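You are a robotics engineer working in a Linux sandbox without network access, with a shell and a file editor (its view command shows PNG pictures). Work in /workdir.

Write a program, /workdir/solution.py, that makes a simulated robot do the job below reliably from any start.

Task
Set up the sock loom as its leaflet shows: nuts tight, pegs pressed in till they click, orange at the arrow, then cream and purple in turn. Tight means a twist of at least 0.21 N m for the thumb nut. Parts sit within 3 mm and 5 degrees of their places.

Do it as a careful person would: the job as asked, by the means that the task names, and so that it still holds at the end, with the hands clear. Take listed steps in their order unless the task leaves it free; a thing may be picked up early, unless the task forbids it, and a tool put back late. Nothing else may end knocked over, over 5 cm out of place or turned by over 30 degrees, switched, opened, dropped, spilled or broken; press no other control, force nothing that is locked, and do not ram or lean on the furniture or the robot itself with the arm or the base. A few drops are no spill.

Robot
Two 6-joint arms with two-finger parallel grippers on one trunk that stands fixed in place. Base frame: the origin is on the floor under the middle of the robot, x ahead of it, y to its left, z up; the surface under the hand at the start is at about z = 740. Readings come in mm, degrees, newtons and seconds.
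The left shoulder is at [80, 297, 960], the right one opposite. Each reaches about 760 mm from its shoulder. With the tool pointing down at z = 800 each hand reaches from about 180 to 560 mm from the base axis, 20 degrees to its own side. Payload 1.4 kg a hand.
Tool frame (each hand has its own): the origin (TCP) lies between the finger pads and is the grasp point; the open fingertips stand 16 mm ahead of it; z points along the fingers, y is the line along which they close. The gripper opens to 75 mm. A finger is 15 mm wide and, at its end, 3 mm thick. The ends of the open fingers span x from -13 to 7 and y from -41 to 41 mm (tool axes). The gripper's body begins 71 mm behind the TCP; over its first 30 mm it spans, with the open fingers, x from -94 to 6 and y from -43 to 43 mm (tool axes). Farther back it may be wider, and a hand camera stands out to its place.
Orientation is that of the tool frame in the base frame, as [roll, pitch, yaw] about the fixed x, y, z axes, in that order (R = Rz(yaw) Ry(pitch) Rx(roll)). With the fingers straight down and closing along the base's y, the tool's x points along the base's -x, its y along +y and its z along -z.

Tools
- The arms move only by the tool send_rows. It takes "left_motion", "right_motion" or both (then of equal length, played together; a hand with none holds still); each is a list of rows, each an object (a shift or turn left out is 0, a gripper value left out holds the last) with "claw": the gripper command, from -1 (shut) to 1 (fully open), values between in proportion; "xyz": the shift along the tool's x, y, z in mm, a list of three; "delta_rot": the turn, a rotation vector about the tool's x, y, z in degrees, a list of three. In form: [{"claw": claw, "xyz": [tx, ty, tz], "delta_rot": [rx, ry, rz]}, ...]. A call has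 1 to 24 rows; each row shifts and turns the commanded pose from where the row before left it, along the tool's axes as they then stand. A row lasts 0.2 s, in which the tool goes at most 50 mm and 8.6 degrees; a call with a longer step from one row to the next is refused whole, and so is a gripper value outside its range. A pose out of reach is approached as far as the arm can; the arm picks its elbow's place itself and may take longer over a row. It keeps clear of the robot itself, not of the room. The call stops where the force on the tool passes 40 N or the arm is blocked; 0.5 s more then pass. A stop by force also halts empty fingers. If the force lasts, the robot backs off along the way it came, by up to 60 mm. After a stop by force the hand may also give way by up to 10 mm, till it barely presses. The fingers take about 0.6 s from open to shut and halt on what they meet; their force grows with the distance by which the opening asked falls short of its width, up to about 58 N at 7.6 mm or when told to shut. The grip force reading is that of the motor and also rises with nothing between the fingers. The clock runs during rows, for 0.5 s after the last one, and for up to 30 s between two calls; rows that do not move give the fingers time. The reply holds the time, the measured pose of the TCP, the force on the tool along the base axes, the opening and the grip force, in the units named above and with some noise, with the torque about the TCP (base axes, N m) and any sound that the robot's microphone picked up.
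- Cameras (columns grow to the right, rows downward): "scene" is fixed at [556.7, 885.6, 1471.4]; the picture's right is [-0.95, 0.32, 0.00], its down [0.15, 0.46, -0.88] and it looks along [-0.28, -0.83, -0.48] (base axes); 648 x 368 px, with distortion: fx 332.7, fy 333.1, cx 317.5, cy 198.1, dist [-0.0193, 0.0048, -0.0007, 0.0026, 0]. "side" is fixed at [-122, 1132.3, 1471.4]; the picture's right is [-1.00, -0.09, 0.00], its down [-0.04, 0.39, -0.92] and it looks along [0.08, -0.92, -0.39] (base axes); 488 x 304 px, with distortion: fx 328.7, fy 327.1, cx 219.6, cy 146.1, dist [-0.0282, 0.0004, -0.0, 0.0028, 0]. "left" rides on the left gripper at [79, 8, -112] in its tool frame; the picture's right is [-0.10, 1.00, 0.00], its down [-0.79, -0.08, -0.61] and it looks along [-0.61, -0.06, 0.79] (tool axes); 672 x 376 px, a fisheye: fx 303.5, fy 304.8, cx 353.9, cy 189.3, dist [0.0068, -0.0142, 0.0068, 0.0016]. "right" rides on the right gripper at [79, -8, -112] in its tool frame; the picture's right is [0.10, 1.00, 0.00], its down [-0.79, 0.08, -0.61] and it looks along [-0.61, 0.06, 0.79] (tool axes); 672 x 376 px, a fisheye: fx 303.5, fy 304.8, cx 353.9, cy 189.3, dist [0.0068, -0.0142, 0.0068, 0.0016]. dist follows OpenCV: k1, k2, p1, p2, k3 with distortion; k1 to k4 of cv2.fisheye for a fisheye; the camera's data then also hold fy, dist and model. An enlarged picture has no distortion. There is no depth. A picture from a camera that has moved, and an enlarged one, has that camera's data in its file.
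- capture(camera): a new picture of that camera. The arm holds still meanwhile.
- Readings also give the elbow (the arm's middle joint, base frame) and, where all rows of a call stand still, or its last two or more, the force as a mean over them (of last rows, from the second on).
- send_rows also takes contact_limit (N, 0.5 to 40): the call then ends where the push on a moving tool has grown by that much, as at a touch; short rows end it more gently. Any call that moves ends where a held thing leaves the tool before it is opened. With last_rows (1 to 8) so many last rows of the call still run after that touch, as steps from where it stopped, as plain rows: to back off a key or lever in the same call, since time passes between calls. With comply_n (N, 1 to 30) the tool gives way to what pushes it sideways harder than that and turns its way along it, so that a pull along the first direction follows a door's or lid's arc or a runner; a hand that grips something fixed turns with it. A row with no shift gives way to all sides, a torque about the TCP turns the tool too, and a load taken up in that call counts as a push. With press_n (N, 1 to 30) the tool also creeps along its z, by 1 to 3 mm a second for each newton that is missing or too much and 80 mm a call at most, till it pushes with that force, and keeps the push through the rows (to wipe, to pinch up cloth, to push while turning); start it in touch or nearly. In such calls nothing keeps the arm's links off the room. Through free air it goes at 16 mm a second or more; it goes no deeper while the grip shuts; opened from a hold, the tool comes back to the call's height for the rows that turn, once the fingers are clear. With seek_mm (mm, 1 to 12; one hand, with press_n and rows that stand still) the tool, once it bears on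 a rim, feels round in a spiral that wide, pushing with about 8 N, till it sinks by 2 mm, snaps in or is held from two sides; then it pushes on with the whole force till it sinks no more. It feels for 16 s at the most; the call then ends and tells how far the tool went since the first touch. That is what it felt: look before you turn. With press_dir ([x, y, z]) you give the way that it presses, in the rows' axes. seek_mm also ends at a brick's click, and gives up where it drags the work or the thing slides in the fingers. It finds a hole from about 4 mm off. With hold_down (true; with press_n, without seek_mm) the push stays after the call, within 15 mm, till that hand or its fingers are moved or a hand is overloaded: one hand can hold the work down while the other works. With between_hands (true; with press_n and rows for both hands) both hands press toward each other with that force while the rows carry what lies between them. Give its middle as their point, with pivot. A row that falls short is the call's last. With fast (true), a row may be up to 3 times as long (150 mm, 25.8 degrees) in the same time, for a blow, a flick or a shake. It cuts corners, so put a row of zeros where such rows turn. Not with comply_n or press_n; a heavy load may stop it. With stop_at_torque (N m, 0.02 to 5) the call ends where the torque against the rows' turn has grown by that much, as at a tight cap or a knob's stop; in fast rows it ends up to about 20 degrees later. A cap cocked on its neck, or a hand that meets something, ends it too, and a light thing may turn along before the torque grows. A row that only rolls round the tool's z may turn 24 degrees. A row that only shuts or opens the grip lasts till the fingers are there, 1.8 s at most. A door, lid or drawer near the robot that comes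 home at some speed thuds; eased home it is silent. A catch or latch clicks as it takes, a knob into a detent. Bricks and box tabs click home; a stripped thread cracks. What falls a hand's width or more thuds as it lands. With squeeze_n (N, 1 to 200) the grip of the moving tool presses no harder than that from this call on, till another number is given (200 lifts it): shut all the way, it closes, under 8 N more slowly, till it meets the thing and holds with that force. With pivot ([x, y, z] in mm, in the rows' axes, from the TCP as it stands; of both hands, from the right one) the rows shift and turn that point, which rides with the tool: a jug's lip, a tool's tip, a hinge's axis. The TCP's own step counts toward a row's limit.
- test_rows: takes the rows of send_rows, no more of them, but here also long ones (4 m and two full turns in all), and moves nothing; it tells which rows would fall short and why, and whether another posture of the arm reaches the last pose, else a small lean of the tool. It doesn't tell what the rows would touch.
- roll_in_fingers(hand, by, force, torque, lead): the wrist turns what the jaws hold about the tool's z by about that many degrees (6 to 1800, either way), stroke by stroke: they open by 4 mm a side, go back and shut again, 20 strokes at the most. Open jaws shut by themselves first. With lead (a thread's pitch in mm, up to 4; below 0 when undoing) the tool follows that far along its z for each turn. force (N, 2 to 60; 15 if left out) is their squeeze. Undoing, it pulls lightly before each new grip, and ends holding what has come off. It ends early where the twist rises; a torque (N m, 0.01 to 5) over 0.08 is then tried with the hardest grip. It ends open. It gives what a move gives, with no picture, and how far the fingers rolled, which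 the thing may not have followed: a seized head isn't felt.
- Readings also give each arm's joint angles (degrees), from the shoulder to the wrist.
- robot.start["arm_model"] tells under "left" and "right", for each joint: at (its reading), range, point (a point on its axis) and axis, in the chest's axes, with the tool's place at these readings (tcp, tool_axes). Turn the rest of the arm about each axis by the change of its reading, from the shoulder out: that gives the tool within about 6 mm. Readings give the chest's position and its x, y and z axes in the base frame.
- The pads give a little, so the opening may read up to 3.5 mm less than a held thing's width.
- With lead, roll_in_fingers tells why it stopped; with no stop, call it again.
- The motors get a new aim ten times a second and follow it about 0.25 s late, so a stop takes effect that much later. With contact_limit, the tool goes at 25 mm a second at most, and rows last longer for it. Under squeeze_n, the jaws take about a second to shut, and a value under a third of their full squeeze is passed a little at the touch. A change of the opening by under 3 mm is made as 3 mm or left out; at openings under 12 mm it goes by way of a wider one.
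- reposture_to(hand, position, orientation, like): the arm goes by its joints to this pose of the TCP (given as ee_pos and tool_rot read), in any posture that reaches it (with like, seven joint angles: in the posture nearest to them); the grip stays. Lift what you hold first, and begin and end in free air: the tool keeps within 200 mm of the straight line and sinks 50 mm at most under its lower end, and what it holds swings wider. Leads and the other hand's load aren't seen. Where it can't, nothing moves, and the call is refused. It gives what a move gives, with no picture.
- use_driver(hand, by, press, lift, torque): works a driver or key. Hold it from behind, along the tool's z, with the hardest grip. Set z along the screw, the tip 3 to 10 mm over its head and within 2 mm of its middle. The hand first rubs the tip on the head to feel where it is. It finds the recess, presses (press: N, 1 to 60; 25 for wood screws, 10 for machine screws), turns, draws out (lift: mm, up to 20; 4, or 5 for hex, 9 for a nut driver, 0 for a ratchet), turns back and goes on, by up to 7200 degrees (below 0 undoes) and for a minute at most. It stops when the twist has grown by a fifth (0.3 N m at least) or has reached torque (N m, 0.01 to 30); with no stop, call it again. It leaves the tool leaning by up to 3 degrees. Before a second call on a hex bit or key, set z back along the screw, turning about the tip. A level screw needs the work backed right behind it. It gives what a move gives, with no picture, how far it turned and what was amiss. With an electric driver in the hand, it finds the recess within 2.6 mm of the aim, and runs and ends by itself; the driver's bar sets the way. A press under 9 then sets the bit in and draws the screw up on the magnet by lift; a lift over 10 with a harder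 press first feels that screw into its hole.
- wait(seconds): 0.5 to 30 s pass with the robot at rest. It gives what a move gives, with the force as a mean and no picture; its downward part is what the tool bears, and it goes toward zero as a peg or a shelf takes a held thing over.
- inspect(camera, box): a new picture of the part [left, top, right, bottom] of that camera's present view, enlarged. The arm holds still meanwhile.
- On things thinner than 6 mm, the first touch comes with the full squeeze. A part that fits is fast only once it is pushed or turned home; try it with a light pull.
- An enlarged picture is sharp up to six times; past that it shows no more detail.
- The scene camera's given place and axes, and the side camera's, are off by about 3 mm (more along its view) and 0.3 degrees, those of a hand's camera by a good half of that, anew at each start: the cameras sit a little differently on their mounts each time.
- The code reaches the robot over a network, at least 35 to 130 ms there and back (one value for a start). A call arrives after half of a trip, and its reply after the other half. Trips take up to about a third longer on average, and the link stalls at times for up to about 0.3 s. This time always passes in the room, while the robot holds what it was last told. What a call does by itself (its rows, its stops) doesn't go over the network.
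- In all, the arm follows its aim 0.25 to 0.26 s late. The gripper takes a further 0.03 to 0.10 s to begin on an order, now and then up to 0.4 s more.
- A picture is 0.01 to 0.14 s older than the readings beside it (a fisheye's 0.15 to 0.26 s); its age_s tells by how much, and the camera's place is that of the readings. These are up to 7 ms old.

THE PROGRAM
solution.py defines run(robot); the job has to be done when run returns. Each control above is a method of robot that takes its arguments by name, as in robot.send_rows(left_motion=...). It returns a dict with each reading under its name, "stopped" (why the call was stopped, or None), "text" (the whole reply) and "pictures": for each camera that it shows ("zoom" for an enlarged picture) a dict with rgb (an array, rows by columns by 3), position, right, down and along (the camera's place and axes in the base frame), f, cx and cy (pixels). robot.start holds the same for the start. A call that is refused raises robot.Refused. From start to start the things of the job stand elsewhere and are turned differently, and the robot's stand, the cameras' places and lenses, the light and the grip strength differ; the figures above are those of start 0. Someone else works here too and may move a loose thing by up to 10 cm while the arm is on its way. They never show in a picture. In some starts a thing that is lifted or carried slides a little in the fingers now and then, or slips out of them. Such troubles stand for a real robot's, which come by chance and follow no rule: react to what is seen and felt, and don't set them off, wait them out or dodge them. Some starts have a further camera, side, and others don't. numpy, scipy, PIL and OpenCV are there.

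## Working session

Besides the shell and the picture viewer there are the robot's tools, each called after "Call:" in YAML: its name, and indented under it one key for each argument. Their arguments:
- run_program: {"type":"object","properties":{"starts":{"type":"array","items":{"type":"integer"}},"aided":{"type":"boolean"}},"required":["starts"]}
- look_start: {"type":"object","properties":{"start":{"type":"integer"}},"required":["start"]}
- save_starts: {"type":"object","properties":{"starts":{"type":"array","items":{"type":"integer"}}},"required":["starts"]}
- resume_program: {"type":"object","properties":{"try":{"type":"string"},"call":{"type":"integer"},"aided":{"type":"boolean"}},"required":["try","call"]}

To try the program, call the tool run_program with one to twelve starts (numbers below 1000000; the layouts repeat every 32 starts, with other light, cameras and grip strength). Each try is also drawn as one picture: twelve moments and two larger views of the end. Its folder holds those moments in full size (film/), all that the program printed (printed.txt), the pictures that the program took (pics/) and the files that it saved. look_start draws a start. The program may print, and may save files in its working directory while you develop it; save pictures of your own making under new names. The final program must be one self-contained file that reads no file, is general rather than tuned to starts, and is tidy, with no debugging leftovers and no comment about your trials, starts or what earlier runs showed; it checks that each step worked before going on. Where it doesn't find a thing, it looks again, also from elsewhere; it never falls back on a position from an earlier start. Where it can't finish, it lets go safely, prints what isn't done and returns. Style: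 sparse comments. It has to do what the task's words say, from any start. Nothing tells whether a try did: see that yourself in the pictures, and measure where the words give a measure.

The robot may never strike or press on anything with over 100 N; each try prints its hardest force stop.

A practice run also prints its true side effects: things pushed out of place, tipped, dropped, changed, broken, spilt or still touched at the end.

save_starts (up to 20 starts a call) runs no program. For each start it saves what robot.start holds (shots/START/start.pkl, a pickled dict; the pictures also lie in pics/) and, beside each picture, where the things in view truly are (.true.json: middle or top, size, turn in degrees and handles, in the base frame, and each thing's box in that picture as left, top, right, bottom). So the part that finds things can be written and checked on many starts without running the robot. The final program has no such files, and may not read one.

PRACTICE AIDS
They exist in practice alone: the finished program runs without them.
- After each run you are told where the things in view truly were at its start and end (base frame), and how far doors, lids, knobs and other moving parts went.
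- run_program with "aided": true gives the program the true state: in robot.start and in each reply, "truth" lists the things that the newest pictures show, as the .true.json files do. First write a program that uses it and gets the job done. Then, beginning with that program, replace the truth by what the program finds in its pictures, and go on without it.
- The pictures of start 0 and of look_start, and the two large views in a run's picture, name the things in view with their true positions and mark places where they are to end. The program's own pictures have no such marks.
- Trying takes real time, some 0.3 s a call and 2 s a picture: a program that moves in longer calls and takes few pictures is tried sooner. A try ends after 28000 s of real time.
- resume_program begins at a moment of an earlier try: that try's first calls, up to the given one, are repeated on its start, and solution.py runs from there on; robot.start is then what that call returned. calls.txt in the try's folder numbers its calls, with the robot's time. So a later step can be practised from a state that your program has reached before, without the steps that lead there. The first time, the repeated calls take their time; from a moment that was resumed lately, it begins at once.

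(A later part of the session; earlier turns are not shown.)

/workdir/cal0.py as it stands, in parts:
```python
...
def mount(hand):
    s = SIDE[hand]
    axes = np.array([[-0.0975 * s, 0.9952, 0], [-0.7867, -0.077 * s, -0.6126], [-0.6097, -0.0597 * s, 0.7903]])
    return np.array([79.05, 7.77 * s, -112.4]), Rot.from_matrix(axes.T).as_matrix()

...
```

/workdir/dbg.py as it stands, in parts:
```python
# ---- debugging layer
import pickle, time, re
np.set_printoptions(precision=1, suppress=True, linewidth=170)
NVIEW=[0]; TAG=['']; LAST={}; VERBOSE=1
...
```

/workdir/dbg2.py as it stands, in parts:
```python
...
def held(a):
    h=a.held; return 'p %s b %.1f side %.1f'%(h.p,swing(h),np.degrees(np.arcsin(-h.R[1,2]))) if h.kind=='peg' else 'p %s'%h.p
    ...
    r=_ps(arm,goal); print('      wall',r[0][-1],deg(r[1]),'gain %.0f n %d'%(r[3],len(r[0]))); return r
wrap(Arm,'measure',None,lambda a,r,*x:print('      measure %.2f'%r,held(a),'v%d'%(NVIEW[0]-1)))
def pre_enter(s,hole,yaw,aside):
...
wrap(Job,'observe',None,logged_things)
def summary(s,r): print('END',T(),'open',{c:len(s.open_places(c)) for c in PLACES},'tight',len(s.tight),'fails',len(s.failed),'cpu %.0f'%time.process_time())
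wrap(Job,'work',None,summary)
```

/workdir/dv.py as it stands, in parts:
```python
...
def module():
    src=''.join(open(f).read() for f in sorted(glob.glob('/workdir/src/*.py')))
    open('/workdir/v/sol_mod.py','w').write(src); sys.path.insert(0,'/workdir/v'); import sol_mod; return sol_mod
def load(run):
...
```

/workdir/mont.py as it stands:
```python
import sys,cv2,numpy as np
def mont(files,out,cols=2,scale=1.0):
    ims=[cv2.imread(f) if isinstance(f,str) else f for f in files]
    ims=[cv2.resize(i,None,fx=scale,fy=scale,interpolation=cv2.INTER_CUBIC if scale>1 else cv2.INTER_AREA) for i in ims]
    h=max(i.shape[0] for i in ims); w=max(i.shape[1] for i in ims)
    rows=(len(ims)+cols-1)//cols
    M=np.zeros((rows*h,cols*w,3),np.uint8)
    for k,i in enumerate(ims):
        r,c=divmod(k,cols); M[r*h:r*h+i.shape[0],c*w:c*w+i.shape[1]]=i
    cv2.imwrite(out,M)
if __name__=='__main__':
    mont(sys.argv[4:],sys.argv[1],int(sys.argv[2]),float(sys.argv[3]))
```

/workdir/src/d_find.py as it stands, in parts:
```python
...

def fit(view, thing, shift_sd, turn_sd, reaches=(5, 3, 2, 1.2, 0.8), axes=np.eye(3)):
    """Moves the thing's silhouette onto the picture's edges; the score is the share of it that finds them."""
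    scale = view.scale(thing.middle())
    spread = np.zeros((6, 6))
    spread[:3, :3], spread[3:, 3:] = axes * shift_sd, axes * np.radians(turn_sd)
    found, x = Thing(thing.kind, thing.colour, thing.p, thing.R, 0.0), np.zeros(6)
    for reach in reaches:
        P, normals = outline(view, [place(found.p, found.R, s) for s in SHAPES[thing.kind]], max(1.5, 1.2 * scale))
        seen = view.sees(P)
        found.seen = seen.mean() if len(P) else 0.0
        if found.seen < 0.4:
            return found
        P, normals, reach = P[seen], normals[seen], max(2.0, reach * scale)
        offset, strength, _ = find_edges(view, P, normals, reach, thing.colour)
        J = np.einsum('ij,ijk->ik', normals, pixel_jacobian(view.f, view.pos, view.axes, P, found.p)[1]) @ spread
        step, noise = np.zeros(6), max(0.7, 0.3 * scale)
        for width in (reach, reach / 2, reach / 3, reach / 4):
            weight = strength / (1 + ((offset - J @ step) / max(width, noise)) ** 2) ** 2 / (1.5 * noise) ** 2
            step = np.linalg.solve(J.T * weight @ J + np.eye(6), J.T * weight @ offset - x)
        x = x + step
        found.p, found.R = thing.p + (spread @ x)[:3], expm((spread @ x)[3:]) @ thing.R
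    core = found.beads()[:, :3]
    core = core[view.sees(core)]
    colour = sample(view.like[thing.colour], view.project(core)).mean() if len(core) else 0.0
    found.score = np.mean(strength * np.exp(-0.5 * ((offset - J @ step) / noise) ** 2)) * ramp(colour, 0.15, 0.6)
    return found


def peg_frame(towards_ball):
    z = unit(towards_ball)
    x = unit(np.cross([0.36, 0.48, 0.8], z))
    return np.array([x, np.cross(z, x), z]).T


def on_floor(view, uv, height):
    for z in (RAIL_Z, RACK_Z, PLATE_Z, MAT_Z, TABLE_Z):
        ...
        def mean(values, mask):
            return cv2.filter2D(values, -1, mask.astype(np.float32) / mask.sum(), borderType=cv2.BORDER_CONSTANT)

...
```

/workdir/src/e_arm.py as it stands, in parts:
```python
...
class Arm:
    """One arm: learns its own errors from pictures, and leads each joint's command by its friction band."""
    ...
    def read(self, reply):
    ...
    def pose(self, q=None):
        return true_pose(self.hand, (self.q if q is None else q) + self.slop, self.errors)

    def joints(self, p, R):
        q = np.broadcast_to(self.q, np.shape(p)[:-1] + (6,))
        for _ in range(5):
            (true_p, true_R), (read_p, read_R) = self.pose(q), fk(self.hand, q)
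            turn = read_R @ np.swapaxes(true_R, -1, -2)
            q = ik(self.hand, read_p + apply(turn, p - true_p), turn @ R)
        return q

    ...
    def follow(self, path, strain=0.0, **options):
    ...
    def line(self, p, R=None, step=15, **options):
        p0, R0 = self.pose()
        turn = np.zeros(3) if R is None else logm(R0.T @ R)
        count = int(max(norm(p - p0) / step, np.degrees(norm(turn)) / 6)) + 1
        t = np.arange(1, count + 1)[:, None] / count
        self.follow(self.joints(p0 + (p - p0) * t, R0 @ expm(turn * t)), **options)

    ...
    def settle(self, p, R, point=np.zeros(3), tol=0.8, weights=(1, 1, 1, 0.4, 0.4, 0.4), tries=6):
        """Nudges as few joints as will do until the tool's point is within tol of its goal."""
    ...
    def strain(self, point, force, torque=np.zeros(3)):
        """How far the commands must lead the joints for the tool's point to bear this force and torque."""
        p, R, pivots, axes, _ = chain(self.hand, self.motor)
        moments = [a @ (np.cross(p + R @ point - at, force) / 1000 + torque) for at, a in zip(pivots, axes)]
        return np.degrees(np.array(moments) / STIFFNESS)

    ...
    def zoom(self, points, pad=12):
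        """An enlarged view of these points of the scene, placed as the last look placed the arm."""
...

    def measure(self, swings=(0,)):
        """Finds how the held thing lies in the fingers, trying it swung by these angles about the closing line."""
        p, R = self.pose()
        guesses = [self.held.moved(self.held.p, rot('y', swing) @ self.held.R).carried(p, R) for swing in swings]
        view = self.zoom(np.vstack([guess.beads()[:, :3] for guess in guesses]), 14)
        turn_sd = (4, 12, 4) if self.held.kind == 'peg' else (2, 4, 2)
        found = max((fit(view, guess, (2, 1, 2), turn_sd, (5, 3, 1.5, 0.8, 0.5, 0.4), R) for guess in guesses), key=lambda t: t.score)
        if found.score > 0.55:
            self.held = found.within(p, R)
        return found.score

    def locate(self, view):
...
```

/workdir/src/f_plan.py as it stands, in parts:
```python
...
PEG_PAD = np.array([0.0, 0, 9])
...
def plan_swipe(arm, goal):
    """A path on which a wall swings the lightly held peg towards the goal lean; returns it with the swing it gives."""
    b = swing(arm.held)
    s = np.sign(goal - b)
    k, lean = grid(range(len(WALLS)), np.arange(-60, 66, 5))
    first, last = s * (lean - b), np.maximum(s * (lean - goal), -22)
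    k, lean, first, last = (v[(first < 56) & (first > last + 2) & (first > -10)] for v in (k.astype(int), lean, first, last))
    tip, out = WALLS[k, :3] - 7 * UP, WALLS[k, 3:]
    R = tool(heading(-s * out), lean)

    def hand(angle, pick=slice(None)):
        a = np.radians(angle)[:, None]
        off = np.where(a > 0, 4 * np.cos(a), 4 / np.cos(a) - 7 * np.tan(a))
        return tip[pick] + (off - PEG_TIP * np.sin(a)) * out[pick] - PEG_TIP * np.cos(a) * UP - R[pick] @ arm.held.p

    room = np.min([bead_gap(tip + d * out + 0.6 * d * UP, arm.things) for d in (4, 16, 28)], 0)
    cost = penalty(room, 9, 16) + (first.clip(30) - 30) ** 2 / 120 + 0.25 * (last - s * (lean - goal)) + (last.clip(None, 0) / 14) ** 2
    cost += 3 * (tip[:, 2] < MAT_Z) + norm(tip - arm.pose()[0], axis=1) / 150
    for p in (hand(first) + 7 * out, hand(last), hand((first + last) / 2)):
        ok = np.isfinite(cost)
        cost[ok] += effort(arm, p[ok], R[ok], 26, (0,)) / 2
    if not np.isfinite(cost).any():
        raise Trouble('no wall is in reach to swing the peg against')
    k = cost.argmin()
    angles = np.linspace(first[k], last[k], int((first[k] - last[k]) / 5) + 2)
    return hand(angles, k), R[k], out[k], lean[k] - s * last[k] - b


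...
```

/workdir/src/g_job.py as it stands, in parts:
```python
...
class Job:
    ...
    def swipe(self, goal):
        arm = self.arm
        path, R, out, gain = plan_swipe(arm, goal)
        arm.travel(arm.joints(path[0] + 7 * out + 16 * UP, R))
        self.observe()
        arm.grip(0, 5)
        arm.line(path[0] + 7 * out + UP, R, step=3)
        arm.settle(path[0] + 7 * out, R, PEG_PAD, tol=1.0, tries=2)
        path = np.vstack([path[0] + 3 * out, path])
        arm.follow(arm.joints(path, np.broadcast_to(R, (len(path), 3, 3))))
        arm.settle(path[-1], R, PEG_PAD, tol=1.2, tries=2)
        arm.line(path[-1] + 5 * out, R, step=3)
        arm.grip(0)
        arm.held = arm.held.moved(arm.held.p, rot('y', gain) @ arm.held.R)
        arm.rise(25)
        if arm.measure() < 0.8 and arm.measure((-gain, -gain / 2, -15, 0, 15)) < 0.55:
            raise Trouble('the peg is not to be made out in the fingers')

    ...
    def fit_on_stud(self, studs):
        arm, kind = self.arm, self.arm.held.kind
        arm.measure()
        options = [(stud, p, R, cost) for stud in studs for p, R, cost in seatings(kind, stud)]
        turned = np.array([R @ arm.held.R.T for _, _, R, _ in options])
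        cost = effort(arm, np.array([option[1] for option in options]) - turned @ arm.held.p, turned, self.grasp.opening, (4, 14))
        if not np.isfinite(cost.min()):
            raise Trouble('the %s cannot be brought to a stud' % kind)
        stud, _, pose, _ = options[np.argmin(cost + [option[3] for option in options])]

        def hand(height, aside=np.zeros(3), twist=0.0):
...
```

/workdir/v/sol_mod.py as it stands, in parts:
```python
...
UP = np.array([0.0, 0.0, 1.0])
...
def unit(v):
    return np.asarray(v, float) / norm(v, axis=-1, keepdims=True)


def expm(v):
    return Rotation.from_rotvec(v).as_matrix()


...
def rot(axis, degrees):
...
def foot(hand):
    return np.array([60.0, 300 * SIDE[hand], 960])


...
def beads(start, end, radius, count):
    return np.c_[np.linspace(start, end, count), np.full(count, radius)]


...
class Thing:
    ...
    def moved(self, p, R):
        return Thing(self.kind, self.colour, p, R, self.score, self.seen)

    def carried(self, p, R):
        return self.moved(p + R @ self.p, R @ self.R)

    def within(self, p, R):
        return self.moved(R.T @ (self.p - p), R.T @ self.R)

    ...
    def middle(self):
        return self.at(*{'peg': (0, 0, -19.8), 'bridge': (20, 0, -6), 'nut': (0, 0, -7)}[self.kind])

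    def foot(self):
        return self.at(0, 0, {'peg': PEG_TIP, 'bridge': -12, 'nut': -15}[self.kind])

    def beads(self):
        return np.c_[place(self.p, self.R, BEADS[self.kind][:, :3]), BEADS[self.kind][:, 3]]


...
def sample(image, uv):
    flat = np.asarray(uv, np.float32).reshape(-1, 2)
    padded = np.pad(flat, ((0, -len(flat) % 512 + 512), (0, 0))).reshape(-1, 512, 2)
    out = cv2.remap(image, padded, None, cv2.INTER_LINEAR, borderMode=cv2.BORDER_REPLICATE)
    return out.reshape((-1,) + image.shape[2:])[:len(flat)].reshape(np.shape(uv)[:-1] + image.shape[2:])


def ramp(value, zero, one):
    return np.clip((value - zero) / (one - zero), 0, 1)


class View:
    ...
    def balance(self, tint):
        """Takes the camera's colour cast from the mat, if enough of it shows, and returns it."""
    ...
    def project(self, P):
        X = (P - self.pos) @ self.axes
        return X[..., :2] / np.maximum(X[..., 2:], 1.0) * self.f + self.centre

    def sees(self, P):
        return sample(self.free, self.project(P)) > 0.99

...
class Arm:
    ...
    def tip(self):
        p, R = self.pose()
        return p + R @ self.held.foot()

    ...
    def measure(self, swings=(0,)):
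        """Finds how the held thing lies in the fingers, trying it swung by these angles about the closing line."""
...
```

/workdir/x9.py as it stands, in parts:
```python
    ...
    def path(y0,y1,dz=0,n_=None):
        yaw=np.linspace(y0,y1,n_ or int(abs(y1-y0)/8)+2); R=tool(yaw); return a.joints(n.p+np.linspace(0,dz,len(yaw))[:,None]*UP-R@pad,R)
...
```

```bash
cd /workdir && for r in 016_start32 016_start8 017_start40 017_start64; do echo == $r; grep -v '^ *!' runs/$r/printed.txt | cut -c1-150 | head -14; grep -c snap runs/$r/printed.txt; done; ls old; tail -60 runs/017_start64/solution.py
```

```text
== 016_start32
origin [440. -90.   0.]
standing [ 0.4  0.3 -0.1] 0.6762979241781744 view 6
miss [ 0.2 -0.   0.5  0.4  0.2  0.5]
grip t31.5 [ -12.  -275.   807.2] F [ 4.8 -1.9  0.4] e [ 0.3 -1.6  0.5 -0.6  0.5 -1. ] w 12.9 57.9 []
expected ball [-1.2  0.1  8.9]
   held ball [-1.9  0.4  7.9] b 8.2 side 1.9 tip [ 4.7  1.9 53.2] score 0.79 seen 0.54 view 8
   held ball [-1.9  0.4  7.3] b 11.8 side 1.8 tip [ 7.5  1.9 52.2] score 0.98 seen 0.54 view 10
hole 3 holes 13
  peck 0 hover [0.8 0.7 1. ] landed [ 0.2  0.5 -1.4] F [ 0.7 -0.3  3.8]  
  peck 1 hover [ 0.1 -0.4  0.1] landed [ 0.  -1.1 -0.3] F [-1.6 -0.8  5.1]  
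  peck 2 hover [-0.4  0.7  0. ] landed [ 0.2  1.  -0.9] F [ 0.7 -0.3  3. ]  
  peck 3 hover [-0.7 -0.7 -0.3] landed [ 0.7  1.  -1.2] F [-0.2  0.3  5.4]  
  peck 4 hover [-0.5 -0.2  1. ] landed [ 1.   1.  -0.8] F [0.2 0.1 2.5]  
  peck 5 hover [ 0.1  0.2 -1.5] landed [ 1.3  0.2 -1.1] F [-1.2  0.5  4.3]  
0
== 016_start8
origin [540. -90.   0.]
standing [0.  0.2 0.1] 0.1802260016778294 view 6
miss [ 0.4 -0.1 -1.4 -0.1  0.2 -0.7]
grip t31.9 [ -15.6 -274.4  806.9] F [ 5.4 -0.3  0.1] e [-0.2 -1.7  0.6  0.9 -0.4 -0.8] w 12.9 53.6 []
expected ball [-0.7 -0.8 10.4]
   held ball [-1.5  1.4  9.5] b 33.4 side -3.2 tip [23.7 -1.1 47.7] score 0.66 seen 0.74 view 8
   held ball [-1.4  1.7  9.3] b 33.6 side -3.8 tip [23.9 -1.4 47.4] score 0.97 seen 0.74 view 10
hole 3 holes 13
  peck 0 hover [1.5 0.5 0.3] landed [ 0.9 -0.2 -0.4] F [ 0.4 -0.4  1.5]  
  peck 1 hover [1.6 0.1 0. ] landed [ 0.5  0.2 -1. ] F [-0.2 -0.1  2.2]  
  peck 2 hover [-0.4 -0.1 -0. ] landed [ 0.1  0.1 -0.5] F [-0.6  0.5  2.1]  
  peck 3 hover [-0.1  0.2 -1.1] landed [ 0.3  0.7 -0.6] F [-0.6 -0.7  2.4]  
  peck 4 hover [0.1 0.2 0.4] landed [ 0.3  0.2 -1. ] F [-1.   0.7  2.2]  
  peck 5 hover [-0.1 -0.2 -0.2] landed [ 0.5  0.3 -0.7] F [0.  0.9 3.2]  
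0
== 017_start40
origin [540. -90.   0.]
standing [-0.   0.2  0.3] 0.24274390109157598 view 6
miss [-0.4 -0.1  1.3 -0.3  0.4 -0.2]
grip t29.5 [ -14.6 -274.9  804.2] F [-1.7  0.6  2.9] e [-0.3  1.   0.5 -1.1 -0.6  0.7] w 13.0 54.1 []
expected ball [-1.5 -0.1  7.6]
   held ball [-1.5 -1.   7.1] b 33.6 side 0.9 tip [23.9 -0.3 45.2] score 0.78 seen 0.66 view 8
hole 2
   held ball [-1.4 -1.1  6.7] b 33.9 side 1.1 tip [24.1 -0.2 44.7] score 0.98 seen 0.66 view 10
  try tilt 8 err [ 0.4 -0.7] hover [ 2.  -0.8  2.3] landed [ 2.  -1.4 -0.6] slid [ 2.7 -1.2 -0. ] straight [ -1.1  -0.3 -10.5] F [-3.7 -2.1  1. ]  IN
   held ball [-1.6 -1.2  6.3] b 32.3 side 1.6 tip [22.9  0.1 45. ] score 0.99 seen 0.63 view 12
  try tilt 13 err [-1.5 -1.5] hover [ 0.8 -1.8  2.6] landed [ 2.3 -0.8 -0.4] slid [-0.2  0.5 -3.8] straight [ -2.   -0.3 -10.9] F [-3.7 -1.6  0.8]  IN
   held ball [-1.6 -1.1  6. ] b 30.7 side 2.0 tip [21.7  0.4 45.4] score 0.98 seen 0.62 view 14
  try tilt 8 err [1.  1.3] hover [2.9 1.4 2.8] landed [ 3.1  1.4 -0.4] slid [ 3.4  1.3 -0.2] straight [ -1.4   0.6 -10.8] F [-4.5 -2.7  0.7]  IN
   held ball [-1.8 -1.2  5.7] b 29.5 side 2.1 tip [20.8  0.5 45.5] score 0.98 seen 0.61 view 16
2
== 017_start64
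origin [440. -90.   0.]
standing [ 0.4  0.2 -0.1] 0.6534493805472982 view 6
miss [-0.7 -0.2  0.8 -0.1  0.1 -0.7]
grip t26.9 [ -11.3 -275.   806.6] F [ 4.5  1.4 -0.9] e [-0.4 -1.6  1.  -0.8 -0.5 -0.7] w 12.9 58.1 []
expected ball [-0.6 -0.1  8.1]
   held ball [-0.9  0.4  7.5] b 8.5 side -1.9 tip [ 5.9 -1.1 52.7] score 0.78 seen 0.56 view 8
hole 2
   held ball [-0.7  0.5  7.1] b 11.6 side -2.7 tip [ 8.5 -1.7 51.9] score 0.99 seen 0.58 view 10
  try tilt 8 err [ 0.4 -0.7] hover [-0.4 -1.5  1.7] landed [ 0.1  0.4 -2.5] slid [ 0.9  0.6 -4.3] straight [ -0.8   0.3 -10.4] F [-5.6 -2.2  0.1]  IN
   held ball [-0.7  0.5  6.6] b 11.1 side -2.7 tip [ 8.1 -1.7 51.5] score 0.98 seen 0.55 view 12
  try tilt 13 err [-1.5 -1.5] hover [ 0.3 -1.5  3.2] landed [ 0.1 -1.  -0.6] slid [ 0.3 -0.5 -0. ] straight [-0.7 -2.5 -1.9] F [-5.3 -3.2  4. ]  
   held ball [-0.6  0.5  6.3] b 11.4 side -3.0 tip [ 8.4 -1.9 51.1] score 0.99 seen 0.55 view 14
  try tilt 8 err [1.  1.3] hover [2.9 1.4 2.4] landed [ 1.5  0.8 -1.3] slid [ 2.   0.8 -0.6] straight [ -1.2  -0.2 -10.8] F [-5.5 -2.9  0.7]  IN
   held ball [-0.6  0.5  6.1] b 10.7 side -3.4 tip [ 8.  -2.3 51. ] score 0.98 seen 0.57 view 16
2
assoc.pkl
c1.py
c2.py
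c3.py
c4.py
c5.py
c6.py
c7.py
c8.py
caldata.pkl
e1.py
e2.py
e3.py
g1.py
g2.py
g3.py
g4.py
k0.py
src_ctx5
x1.py
x2.py
x3.py
x4.py
x5.py
x6.py
    view=arm.zoom(pts if extra is None else np.vstack([pts,extra]),14)
    fits=[fit(view,Thing(h.kind,h.colour,guess.p,R@rot('y',s)@h.R),(1.5,1.0,1.5),turn,(4,2.5,1.5,.8,.5,.4),R) for s in starts]
    f=max(fits,key=lambda t:t.score); note(view,[f])
    arm.held=Thing(h.kind,h.colour,R.T@(f.p-p),R.T@f.R,f.score)
    d=-arm.held.R[:,2]
    print('   held ball',arm.held.p,'b %.1f side %.1f'%(np.degrees(np.arctan2(d[0],d[2])),np.degrees(np.arcsin(d[1]))),'tip',arm.held.at(0,0,PEG_TIP),'score %.2f seen %.2f'%(f.score,f.seen),'view',view.n)
    return view
def upright(arm,R):
    d=R@arm.held.R[:,2]
    axis=np.cross(d,UP)
    return expm(axis*np.arcsin(norm(axis))/max(norm(axis),1e-9))@R
def push(arm,point,force):
    s=arm.strain(point,force)
    lead=s+np.clip(s/0.5,-1,1)*BAND
    arm.play([arm.motor+lead],rest=2)
def run(robot):
    rng=np.random.default_rng(0)
    (a,),things,T,o=setup(robot)
    L={440:12,540:35,490:24,590:45,390:10}[int(o[0])]
    peg=min([t for t in things if t.p[1]<0],key=lambda t:-t.p[1]+abs(t.p[0]+30)); peg.p=RACK_HOLES[norm(RACK_HOLES-peg.p,axis=1).argmin()]-PEG_COLLAR*UP
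    pad=np.array([-1.,0,9]); R=tool(0,L); p=peg.p-R@pad
    a.grip(36); a.travel(a.joints(p+50*UP,R)); a.look(); a.line(p+25*UP,R); v=a.look(); 
    z=a.zoom(peg.beads()[:,:3],14); f=standing_peg(z,peg.p+PEG_COLLAR*UP); note(z,[f]); print('standing',f.p-peg.p,f.score,'view',z.n)
    a.settle(p+12*UP,R); a.line(p,R); print('miss',a.settle(p,R,pad))
    a.grip(0); info(a,'grip'); P,Q=a.pose(); things.remove(peg)
    a.held=Thing('peg','cream',Q.T@(peg.p-P),Q.T); print('expected ball',a.held.p)
    a.line(P+35*UP,Q,step=6); a.look(); measure(a)
    for k in (2,9,6,11,3):
        hole=RAIL_HOLES[k]; yaw=heading(hole+o-foot('right'))*0.7; out=rot('z',yaw)[:,0]; across=rot('z',yaw)[:,1]
        R=upright(a,tool(yaw,L)); tip=a.held.at(0,0,PEG_TIP); q=a.joints(hole+12*UP-R@tip,R)
        if a.margin(q)<2: print('unreachable',k,q); continue
        a.travel(q); print('hole',k)
        for attempt in range(6):
            a.line(hole+10*UP-R@tip,R); v=a.look(); z=measure(a,hole[None]); tip=a.held.at(0,0,PEG_TIP); R=upright(a,tool(yaw,L))
            a.heard=''; err=rng.uniform(-1.6,1.6,2); goal=hole+out*err[0]+across*err[1]; tilt=(8,13)[attempt%2]
            Rt=expm(-across*np.radians(tilt))@R
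            def where():
                P,Q=a.pose(); return rot('z',-yaw)@(P+Q@tip-hole)
            start=goal+2*out
            a.line(start+3*UP-Rt@tip,Rt); a.settle(start+3*UP-Rt@tip,Rt,tip,tol=0.7,weights=(1,1,.5,.3,.3,.1)); w0=where()
            a.line(start-2*UP-Rt@tip,Rt,step=2); w1=where()
            t=np.linspace(0,1,5)[1:,None]; s=a.strain(tip,-2*UP)
            a.follow(a.joints(start-2*UP-t*(6*out+2*UP)-Rt@tip,np.broadcast_to(Rt,(4,3,3))),s); w2=where()
            Rs=expm(-across*np.radians(tilt)*(1-t))@R
            a.follow(a.joints(goal-(4+3*t)*UP-(4-3*t)*out-Rs@tip,Rs),s); w3=where()
            ok=w3[2]<-3.5
            print('  try tilt',tilt,'err',err,'hover',w0,'landed',w1,'slid',w2,'straight',w3,'F',np.array(a.reply['right_ft_force']),a.heard,'IN' if ok else '')
            if ok and k==3: goal=hole; break
            P,Q=a.pose(); a.line(P+(6-w3[2])*UP,Q,step=4)
        else: 
            a.line(goal+15*UP-R@tip,R); continue
        for F in (3,6,9,12,16,20,24):
            a.heard=''
            try: push(a,tip,-F*UP)
            except Trouble as e: print('stopped',e); break
            P,Q=a.pose(); print('   F',F,P+Q@tip-goal,np.degrees(logm(Q@R.T)),'read',np.array(a.reply['right_ft_force']),a.heard)
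            if a.heard: break
        for F in (8,0): push(a,tip,-F*UP)
        P,Q=a.pose(); print('   relaxed',P+Q@tip-goal,np.degrees(logm(Q@R.T)))
        a.grip(24); info(a,'open'); P,Q=a.pose(); a.line(P+30*UP,Q); a.look(); info(a,'end',a.heard)
```

```bash
cd /workdir && for r in 017_start40 017_start64; do echo == $r; grep -v 'held ball' runs/$r/printed.txt | sed -e 's/hover.*slid/slid/' | cut -c1-130; done; python3 - <<'E'
import pickle,glob
print(glob.glob('/workdir/start0/pics/*'))
E
```

```text
== 017_start40
origin [540. -90.   0.]
standing [-0.   0.2  0.3] 0.24274390109157598 view 6
miss [-0.4 -0.1  1.3 -0.3  0.4 -0.2]
grip t29.5 [ -14.6 -274.9  804.2] F [-1.7  0.6  2.9] e [-0.3  1.   0.5 -1.1 -0.6  0.7] w 13.0 54.1 []
expected ball [-1.5 -0.1  7.6]
hole 2
  try tilt 8 err [ 0.4 -0.7] slid [ 2.7 -1.2 -0. ] straight [ -1.1  -0.3 -10.5] F [-3.7 -2.1  1. ]  IN
  try tilt 13 err [-1.5 -1.5] slid [-0.2  0.5 -3.8] straight [ -2.   -0.3 -10.9] F [-3.7 -1.6  0.8]  IN
  try tilt 8 err [1.  1.3] slid [ 3.4  1.3 -0.2] straight [ -1.4   0.6 -10.8] F [-4.5 -2.7  0.7]  IN
  try tilt 13 err [0.3 0.7] slid [ 0.7  0.6 -3.9] straight [ -0.    0.3 -11. ] F [-4.2 -1.6  0.8]  IN
  try tilt 8 err [0.1 1.4] slid [ 0.   0.8 -2.4] straight [ -1.2   0.7 -10.9] F [-5.2 -2.5  0.7]  IN
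  try tilt 13 err [ 1.  -1.6] slid [ 2.9 -1.   0.4] straight [  0.9  -0.3 -10.6] F [-4.7 -2.   0.6]  IN
hole 9
  try tilt 8 err [ 1.1 -1.5] slid [ 3.4  0.8 -0.9] straight [ -1.1  -0.2 -11.2] F [-6.7 -2.9  0. ]  IN
  try tilt 13 err [ 0.7 -1. ] slid [ 3.7 -0.7 -0.3] straight [  0.4   0.1 -10.7] F [-6.9 -3.   0.8]  IN
  try tilt 8 err [1.2 0.1] slid [ 4.2 -0.3 -0.2] straight [ -0.8   0.3 -11.1] F [-7.1 -3.7  0.9]  IN
  try tilt 13 err [-0.6 -0.2] slid [ 0.4  0.4 -5. ] straight [ -1.8   0.2 -12.1] F [-5.9 -3.6  0.1]  IN
  try tilt 8 err [-1.5 -1.2] slid [ 0.4  0.4 -5.9] straight [ -1.8   0.4 -11. ] F [-7.  -2.7  0.5]  IN
  try tilt 13 err [0.5 0.5] slid [ 1.9 -0.1 -0.5] straight [  0.8   0.7 -10.9] F [-7.6 -3.7  1.1]  IN
hole 6
  try tilt 8 err [ 0.4 -0.4] slid [ 1.7 -0.  -5. ] straight [ -0.7  -0.4 -10.5] F [-5.7 -1.1  1.4]  IN
  try tilt 13 err [1.6 1.5] slid [5.5 1.  1. ] straight [  0.3   0.7 -10. ] F [-4.7 -1.1  2.6]  IN
  try tilt 8 err [0.6 0.5] slid [3.4 0.6 0.1] straight [ 4.7  1.3 -1.1] F [-6.4 -1.9  5.4]  
  try tilt 13 err [ 0.6 -0.4] slid [ 2.4  0.3 -2.7] straight [  0.8  -0.3 -10.2] F [-3.8 -0.8  1.7]  IN
  try tilt 8 err [-1.2  0.7] slid [ 1.4  1.1 -3.3] straight [ -1.    1.1 -10.5] F [-3.5 -0.9  1.2]  IN
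  try tilt 13 err [ 0.1 -0.6] slid [ 2.6 -0.2 -2.5] straight [  0.4   0.1 -10.4] F [-2.6 -1.5  0.8]  IN
hole 11
  try tilt 8 err [-0.   1.2] slid [ 3.5  2.5 -0.1] straight [ 0.2  2.4 -1.5] F [-8.  -1.8  4.1]  
  try tilt 13 err [ 1.4 -0.5] slid [ 3.2 -0.  -0.3] straight [  0.5   0.6 -10.7] F [-5.8 -1.5  2. ]  IN
  try tilt 8 err [ 0.2 -0.6] slid [ 0.1 -0.4  0.4] straight [ -1.1   0.2 -11.1] F [-5.7 -2.3  0.4]  IN
  try tilt 13 err [ 0.3 -0.5] slid [ 1.9  0.6 -3.3] straight [  0.2   0.8 -11. ] F [-6.1 -2.   0.3]  IN
  try tilt 8 err [-0.3  1.2] slid [ 1.4  0.6 -4.6] straight [ -0.5   0.7 -10.7] F [-5.6 -2.7  1.2]  IN
  try tilt 13 err [-0.9  0.4] slid [ 1.8  0.9 -2.7] straight [  0.1  -0.1 -10.8] F [-5.4 -1.8  1.4]  IN
hole 3
  try tilt 8 err [-1.3  1.1] slid [ 1.1  0.5 -1.4] straight [ 0.1 -0.2 -3.4] F [-5.  -0.8  4. ]  
  try tilt 13 err [ 0.9 -0.8] slid [ 2.1 -0.5 -0.1] straight [ 1.1  0.3 -3.8] F [-5.7 -1.9  5.2]  IN
   F 3 [ 1.4  0.1 -3.9] [-0.3 -0.2  0.1] read [1.3 2.5 7.2] 
   F 6 [-0.1  0.8 -5.2] [-0.4 -0.1  0.2] read [ 0.3 -0.6  8. ] 
   F 9 [-1.3  1.2 -7.1] [-0.4  0.1  0.3] read [ 1.3  0.9 11. ] 
   F 12 [-3.   0.5 -9.3] [-0.6  0.5  0.3] read [ 0.5  0.7 15. ] 
   F 16 [ -4.7   0.  -15.1] [-0.7  0.8  0.4] read [ 0.9  1.  17.7] heard: snap
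   relaxed [  0.9   0.9 -10. ] [-0.4 -0.3  0. ]
open t466.3 [-37.6   1.3 806.6] F [-1.3  0.4  0.7] e [ 0.   0.2  0.3 -0.  -0.3  0.1] w 24.0 0.1 []
end t468.1 [-37.2   0.6 836. ] F [ 0.9  0.7 -2.6] e [ 0.  -1.8 -1.2  1.  -0.3  0. ] w 24.0 0.1 [] heard: snap
== 017_start64
origin [440. -90.   0.]
standing [ 0.4  0.2 -0.1] 0.6534493805472982 view 6
miss [-0.7 -0.2  0.8 -0.1  0.1 -0.7]
grip t26.9 [ -11.3 -275.   806.6] F [ 4.5  1.4 -0.9] e [-0.4 -1.6  1.  -0.8 -0.5 -0.7] w 12.9 58.1 []
expected ball [-0.6 -0.1  8.1]
hole 2
  try tilt 8 err [ 0.4 -0.7] slid [ 0.9  0.6 -4.3] straight [ -0.8   0.3 -10.4] F [-5.6 -2.2  0.1]  IN
  try tilt 13 err [-1.5 -1.5] slid [ 0.3 -0.5 -0. ] straight [-0.7 -2.5 -1.9] F [-5.3 -3.2  4. ]  
  try tilt 8 err [1.  1.3] slid [ 2.   0.8 -0.6] straight [ -1.2  -0.2 -10.8] F [-5.5 -2.9  0.7]  IN
  try tilt 13 err [0.3 0.7] slid [ 0.9  1.4 -0.9] straight [  0.    0.8 -10.7] F [-5.6 -1.   1.2]  IN
  try tilt 8 err [0.1 1.4] slid [ 1.7  2.2 -0.3] straight [ -1.9   1.4 -11. ] F [-5.4 -2.6  0.5]  IN
  try tilt 13 err [ 1.  -1.6] slid [ 3.6 -1.4  0.2] straight [ 2.5 -1.3 -2. ] F [-4.6 -2.5  5.1]  
hole 9
  try tilt 8 err [ 1.1 -1.5] slid [ 1.3 -2.4 -0.3] straight [-0.2 -2.  -2.2] F [-6.9 -2.5  4.1]  
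  try tilt 13 err [ 0.7 -1. ] slid [ 5.  -0.7 -0.1] straight [ 1.  -0.7 -2.1] F [-6.4 -2.3  4.6]  
  try tilt 8 err [1.2 0.1] slid [4.3 0.6 0.1] straight [ -1.   -0.2 -10.8] F [-7.4 -4.3  0.1]  IN
  try tilt 13 err [-0.6 -0.2] slid [ 1.8 -0.1 -0.4] straight [ 1.2 -0.1 -2. ] F [-6.  -2.6  4.2]  
  try tilt 8 err [-1.5 -1.2] slid [ 0.8 -0.4 -1.3] straight [ -1.5  -0.6 -11.4] F [-6.5 -1.7  0.6]  IN
  try tilt 13 err [0.5 0.5] slid [1.7 0.4 0.1] straight [ -1.2  -0.5 -10.6] F [-6.9 -3.4  1.5]  IN
hole 6
  try tilt 8 err [ 0.4 -0.4] slid [ 0.8 -0.4 -0.7] straight [ -1.3  -1.2 -10.5] F [-4.6 -0.1  0.7]  IN
  try tilt 13 err [1.6 1.5] slid [4.6 1.5 0.4] straight [ 3.3  0.2 -1.8] F [-4.4 -0.3  7. ]  
  try tilt 8 err [0.6 0.5] slid [ 1.7  0.4 -0.2] straight [ 1.8 -0.2 -1. ] F [-5.6 -0.7  6. ]  
  try tilt 13 err [ 0.6 -0.4] slid [ 2.9 -0.6 -0.1] straight [ 1.6 -1.9 -1.4] F [-4.7 -0.6  6.7]  
  try tilt 8 err [-1.2  0.7] slid [ 0.1  0.4 -4.7] straight [ -1.9   0.3 -10.6] F [-4.4 -2.5  2.4]  IN
  try tilt 13 err [ 0.1 -0.6] slid [ 1.8 -0.4 -0.5] straight [ 1.9 -0.8 -1. ] F [-5.9 -1.2  5.7]  
hole 11
  try tilt 8 err [-0.   1.2] slid [2.2 1.8 0.9] straight [ -1.5  -0.2 -10.4] F [-6.9 -1.3  1.1]  IN
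  try tilt 13 err [ 1.4 -0.5] slid [ 4.9 -1.1 -0.3] straight [ 2.1 -1.6 -1.9] F [-6.8 -2.   3.6]  
  try tilt 8 err [ 0.2 -0.6] slid [ 0.5  0.  -5.3] straight [ -1.6  -1.3 -11.1] F [-7.1 -1.7 -0.1]  IN
  try tilt 13 err [ 0.3 -0.5] slid [ 3.1 -1.  -0.4] straight [ 0.3 -1.2 -2. ] F [-5.8 -1.8  3.4]  
  try tilt 8 err [-0.3  1.2] slid [ 2.   0.7 -0.7] straight [ -1.8  -0.4 -11.4] F [-5.7 -2.   0. ]  IN
  try tilt 13 err [-0.9  0.4] slid [ 0.5  1.1 -3.2] straight [ -1.1   0.  -11. ] F [-6.2 -1.1  1.8]  IN
hole 3
  try tilt 8 err [-1.3  1.1] slid [-0.1  0.9 -2.7] straight [-0.9 -0.2 -4.7] F [-5.5 -2.3  3.8]  IN
   F 3 [-0.1  0.1 -5.1] [ 0.1 -0.  -0.1] read [3.2 3.7 7. ] 
   F 6 [-0.4 -0.3 -6.1] [ 0.1  0.1 -0.1] read [ 2.1  2.7 10.9] 
   F 9 [-1.1 -0.6 -7.7] [ 0.1  0.1 -0.1] read [ 2.2  2.6 14.4] 
   F 12 [ -1.6  -0.5 -10.3] [0.1 0.1 0.1] read [ 1.8  3.1 15. ] 
   F 16 [ -2.8  -0.9 -14. ] [-0.1  0.2  0.1] read [ 0.3  2.1 18.6] heard: snap
   relaxed [  0.   -0.1 -10. ] [ 0.4 -0.4  0. ]
open t410.0 [-34.5  -2.  811.1] F [-0.9  0.9  0.8] e [ 0.1  0.4  0.   0.   0.2 -0. ] w 24.0 0.1 []
end t411.8 [-32.6  -0.8 840.7] F [ 0.3  1.3 -2.4] e [ 0.1 -1.8 -1.3  1.2  0.2  0. ] w 24.0 0.1 [] heard: snap
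['/workdir/start0/pics/000_scene.png', '/workdir/start0/pics/000_left.json', '/workdir/start0/pics/000_left.png', '/workdir/start0/pics/000_scene.json', '/workdir/start0/pics/000_right.png', '/workdir/start0/pics/000_side.json', '/workdir/start0/pics/000_right.json', '/workdir/start0/pics/000_side.png']
```

```bash
cd /workdir
python3 dv.py 024_start0 4 0.42 72t 74t 213t 252t 254t 257t 261t 263t 300t 302t 306t 308t
```

```text
(no output)
```

View /workdir/v/a.png

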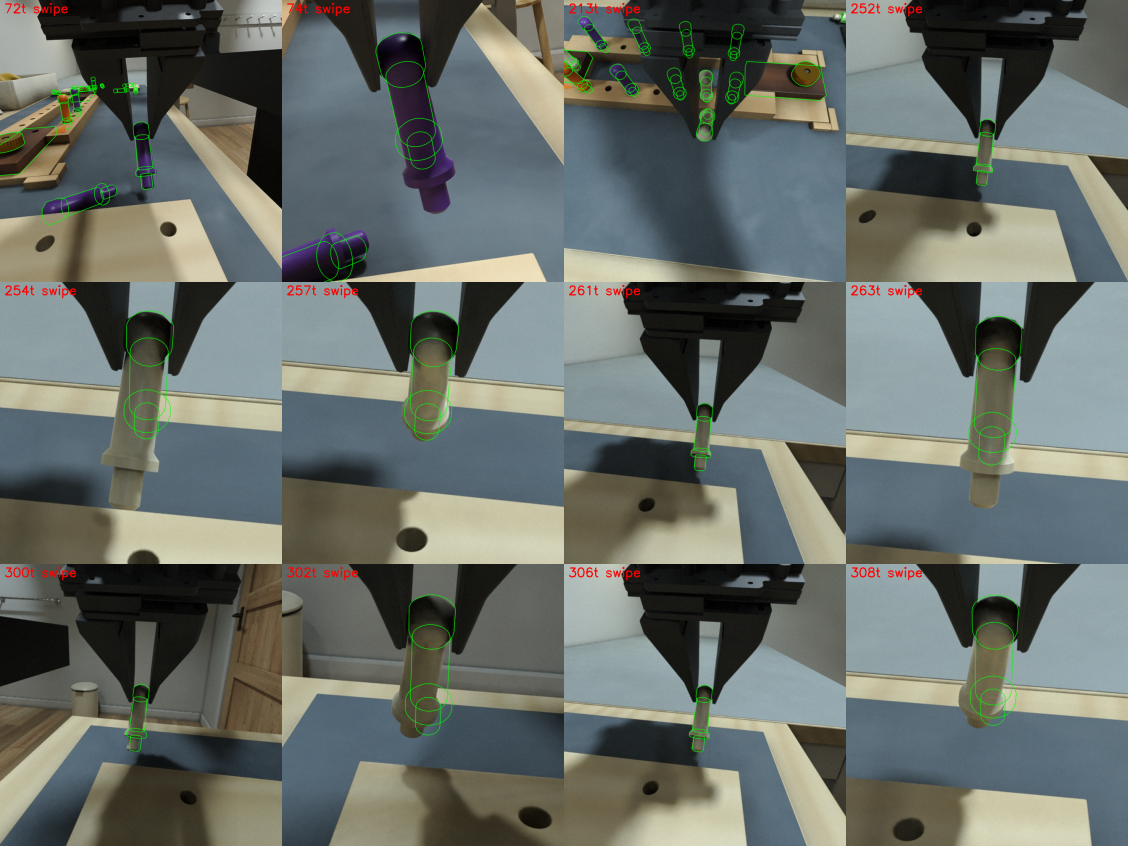

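```bash
cd /workdir && python3 - <<'E'
import re
def sub(f,a,b,n=1):
    s=open(f).read(); assert s.count(a)>=1,(f,a); open(f,'w').write(s.replace(a,b) if n==0 else s.replace(a,b,n))
sub('src/d_find.py','''def fit(view, thing, shift_sd, turn_sd, reaches=(5, 3, 2, 1.2, 0.8), axes=np.eye(3)):
    """Moves the thing's silhouette onto the picture's edges; the score is the share of it that finds them."""
    scale = view.scale(thing.middle())
    spread = np.zeros((6, 6))
    spread[:3, :3], spread[3:, 3:] = axes * shift_sd, axes * np.radians(turn_sd)
''','''def trace(view, thing, shifts, turns, reaches):
    """Moves the thing's silhouette onto the picture's edges; the score is the share of it that finds them."""
    scale = view.scale(thing.middle())
    spread = np.zeros((6, 6))
    spread[:3, :3], spread[3:, 3:] = shifts, np.radians(turns)
''')
sub('src/d_find.py','''    core = found.beads()[:, :3]
    core = core[view.sees(core)]
    colour = sample(view.like[thing.colour], view.project(core)).mean() if len(core) else 0.0
    found.score = np.mean(strength * np.exp(-0.5 * ((offset - J @ step) / noise) ** 2)) * ramp(colour, 0.15, 0.6)
    return found
''','''    found.score = np.mean(strength * np.exp(-0.5 * ((offset - J @ step) / noise) ** 2))
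    return found


def fit(view, thing, shift_sd, turn_sd, reaches=(5, 3, 2, 1.2, 0.8)):
    found = trace(view, thing, np.diag(shift_sd), np.diag(turn_sd), reaches)
    core = found.beads()[:, :3]
    core = core[view.sees(core)]
    found.score *= ramp(sample(view.like[thing.colour], view.project(core)).mean(), 0.15, 0.6) if len(core) else 0.0
    return found
''')
sub('src/e_arm.py','''    def measure(self, swings=(0,)):
        """Finds how the held thing lies in the fingers, trying it swung by these angles about the closing line."""
        p, R = self.pose()
        guesses = [self.held.moved(self.held.p, rot('y', swing) @ self.held.R).carried(p, R) for swing in swings]
        view = self.zoom(np.vstack([guess.beads()[:, :3] for guess in guesses]), 14)
        turn_sd = (4, 12, 4) if self.held.kind == 'peg' else (2, 4, 2)
        found = max((fit(view, guess, (2, 1, 2), turn_sd, (5, 3, 1.5, 0.8, 0.5, 0.4), R) for guess in guesses), key=lambda t: t.score)
        if found.score > 0.55:
            self.held = found.within(p, R)
        return found.score
''','''    def measure(self, swings=(0,), depth_sd=0.2):
        """Finds how the held thing lies in the fingers, trying it swung by these angles about the closing line."""
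        (p, R), held = self.pose(), self.held
        sides = (0, 7, -7) if len(swings) > 1 else (0,)
        guesses = [held.moved(held.p, rot('y', swing) @ expm(np.cross(held.R[:, 2], [0, np.radians(side), 0])) @ held.R).carried(p, R)
                   for swing in swings for side in sides]
        view = self.zoom(np.vstack([guess.beads()[:, :3] for guess in guesses]), 14)
        sight = unit(held.p - self.mount[0])
        shifts = R @ (np.diag([2, 1, 2]) @ (np.eye(3) - np.outer(sight, sight)) + depth_sd * np.outer(sight, sight))
        turns = R * ((4, 12, 4) if held.kind == 'peg' else (2, 4, 2))
        found = max((trace(view, guess, shifts, turns, (5, 3, 1.5, 0.8, 0.5, 0.4)) for guess in guesses), key=lambda t: t.score)
        if found.score > 0.7:
            self.held = found.within(p, R)
        return found.score
''')
s=open('src/e_arm.py').read()
s=s.replace("shifts = R @ (np.diag([2, 1, 2]) @ (np.eye(3) - np.outer(sight, sight)) + depth_sd * np.outer(sight, sight))","shifts = R @ (2 * np.eye(3) + (depth_sd - 2) * np.outer(sight, sight))")
open('src/e_arm.py','w').write(s)
sub('src/g_job.py','''        if arm.measure() < 0.8 and arm.measure((-gain, -gain / 2, -15, 0, 15)) < 0.55:''','''        if arm.measure(np.linspace(-gain, 15 * np.sign(gain), 7), 2.0) < 0.7:''')
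sub('src/g_job.py','''        arm.follow(arm.joints(path, np.broadcast_to(R, (len(path), 3, 3))))
        arm.settle(path[-1], R, PEG_PAD, tol=1.2, tries=2)''','''        ahead = np.outer(np.linspace(0, 3, len(path)).clip(0, 1), arm.strain(arm.held.foot(), -0.6 * out))
        arm.follow(arm.joints(path, np.broadcast_to(R, (len(path), 3, 3))), ahead)
        arm.settle(path[-1], R, PEG_PAD, tol=1.2, tries=2)''')
sub('src/f_plan.py','WALLS[k, :3] - 7 * UP','WALLS[k, :3] - 8 * UP')
sub('src/g_job.py','''        arm, kind = self.arm, self.arm.held.kind
        arm.measure()''','''        arm, kind = self.arm, self.arm.held.kind
        arm.measure(depth_sd=2.0)''')
# logging goes to a file
s=open('dbg.py').read()
s=s.replace("import pickle, time, re\n","import pickle, time, re, builtins, resource\nLOG=open('log.txt','w')\ndef print(*a): builtins.print(*a,file=LOG,flush=True)\n")
open('dbg.py','w').write(s)
s=open('dbg2.py').read()
s=s.replace("'cpu %.0f'%time.process_time())","'cpu %.0f'%time.process_time(),'MB',resource.getrusage(0).ru_maxrss//1024)").replace("lambda a,r,*x:print('      measure","lambda a,r,*x,**k:print('      measure")
open('dbg2.py','w').write(s)
E
cat t1.py | head -50; cat > t2.py <<'E'
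import dv,numpy as np,re,types,time
S=dv.module(); V=dv.load('024_start0')
L=open('runs/024_start0/printed.txt').read()
for n,gain in ((74,-65),(185,-67),(195,-67),(209,-66),(215,67),(229,-67),(254,-64),(257,-61),(281,-67),(302,-62),(308,-67),(314,67),(99,64)):
    d=V[n]; v=dv.view(S,d); v.balance(d['tint']); k,c,p,R,s=d['held']
    a=types.SimpleNamespace(held=S.Thing(k,c,p,R),pose=lambda:d['tool'],zoom=lambda *x:v,mount=d['mount'])
    t=time.time(); sc=S.Arm.measure(a,np.linspace(-gain,15*np.sign(gain),7),2.0)
    print(n,'%.2f'%sc,a.held.p.round(1),'b %.1f side %.1f'%(S.swing(a.held),np.degrees(np.arcsin(-a.held.R[1,2]))),'%.2fs'%(time.time()-t))
E
python3 t2.py
```

```text
from ds import *
import time
class Fake:
    start=None
class A(S.Arm):
    def __init__(s,hand,things,o):
        s.hand=hand;s.things=things;s.errors=np.zeros(len(S.ERROR_SD));s.errors[S.ORIGIN]=S.LOOM_GUESS-np.array(o+(0,));s.slop=np.zeros(6);s.q=S.PARK;s.opening=30;s.held=None
def job(o):
    j=S.Job.__new__(S.Job);j.things=[];j.arms=[A(h,j.things,o) for h in S.SIDE];j.arm=j.arms[0];j.rng=np.random.default_rng(0);j.failed=[];j.relays=0;return j
if __name__=='__main__':
  print(len(S.WALLS))
  for o in ((440,-90),(590,-40),(440,-240),(390,-140),(540,-190)):
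    j=job(o);print(o)
    for a in j.arms:
        t=time.time();c=S.insertions(a,S.PEG_HOLES,S.PEG_PAD,S.PEG_LEANS)[0];print(a.hand,c.min(1).round(0),S.PEG_LEANS[c.argmin(1)],'%.1f'%(time.time()-t))
        print('   strokes',[(round(r[0],1),r[1] is not None and len(r[1])) for r in [S.strokes(a,s+S.UP) for s in S.STUDS]])
        for b,goal in ((-70,15),(100,15),(-80,35),(0,35)):
            a.held=S.Thing('peg','cream',S.PEG_PAD,S.rot('y',b)@np.diag([1,-1,-1.]));t=time.time()
            p,R,out,gain=S.plan_swipe(a,goal);print('   swipe',b,goal,p[-1].round(0),out[:2],'gain',gain,len(p),'%.1f'%(time.time()-t),end=';')
        print()
74 0.97 [-1.7  0.3  9.8] b 47.4 side -9.5 0.13s
185 0.96 [-2.3  0.2  9.6] b 15.0 side -6.2 0.14s
195 0.93 [-1.   0.1 10.1] b 9.7 side 3.0 0.13s
209 0.97 [-1.6  0.3 10.4] b 14.9 side 2.0 0.13s
215 0.61 [ 1.   0.  11.6] b 7.0 side 0.6 0.08s
229 0.97 [-0.3  0.4  9.9] b 18.5 side -7.3 0.13s
254 0.99 [-3.6  0.1 10.5] b 69.1 side 2.6 0.13s
257 0.98 [-3.   0.3 10.3] b 10.0 side 3.6 0.13s
281 0.98 [1.9 0.3 9.8] b 23.5 side 4.4 0.13s
302 0.98 [-1.5  0.2 10.3] b 20.3 side 6.5 0.13s
308 0.97 [-1.   0.1 10.8] b 14.8 side 6.9 0.13s
314 0.96 [-0.8  0.2 10.8] b -10.7 side -0.1 0.06s
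99 0.96 [2.3 0.3 9.7] b -1.5 side 4.6 0.09s
```

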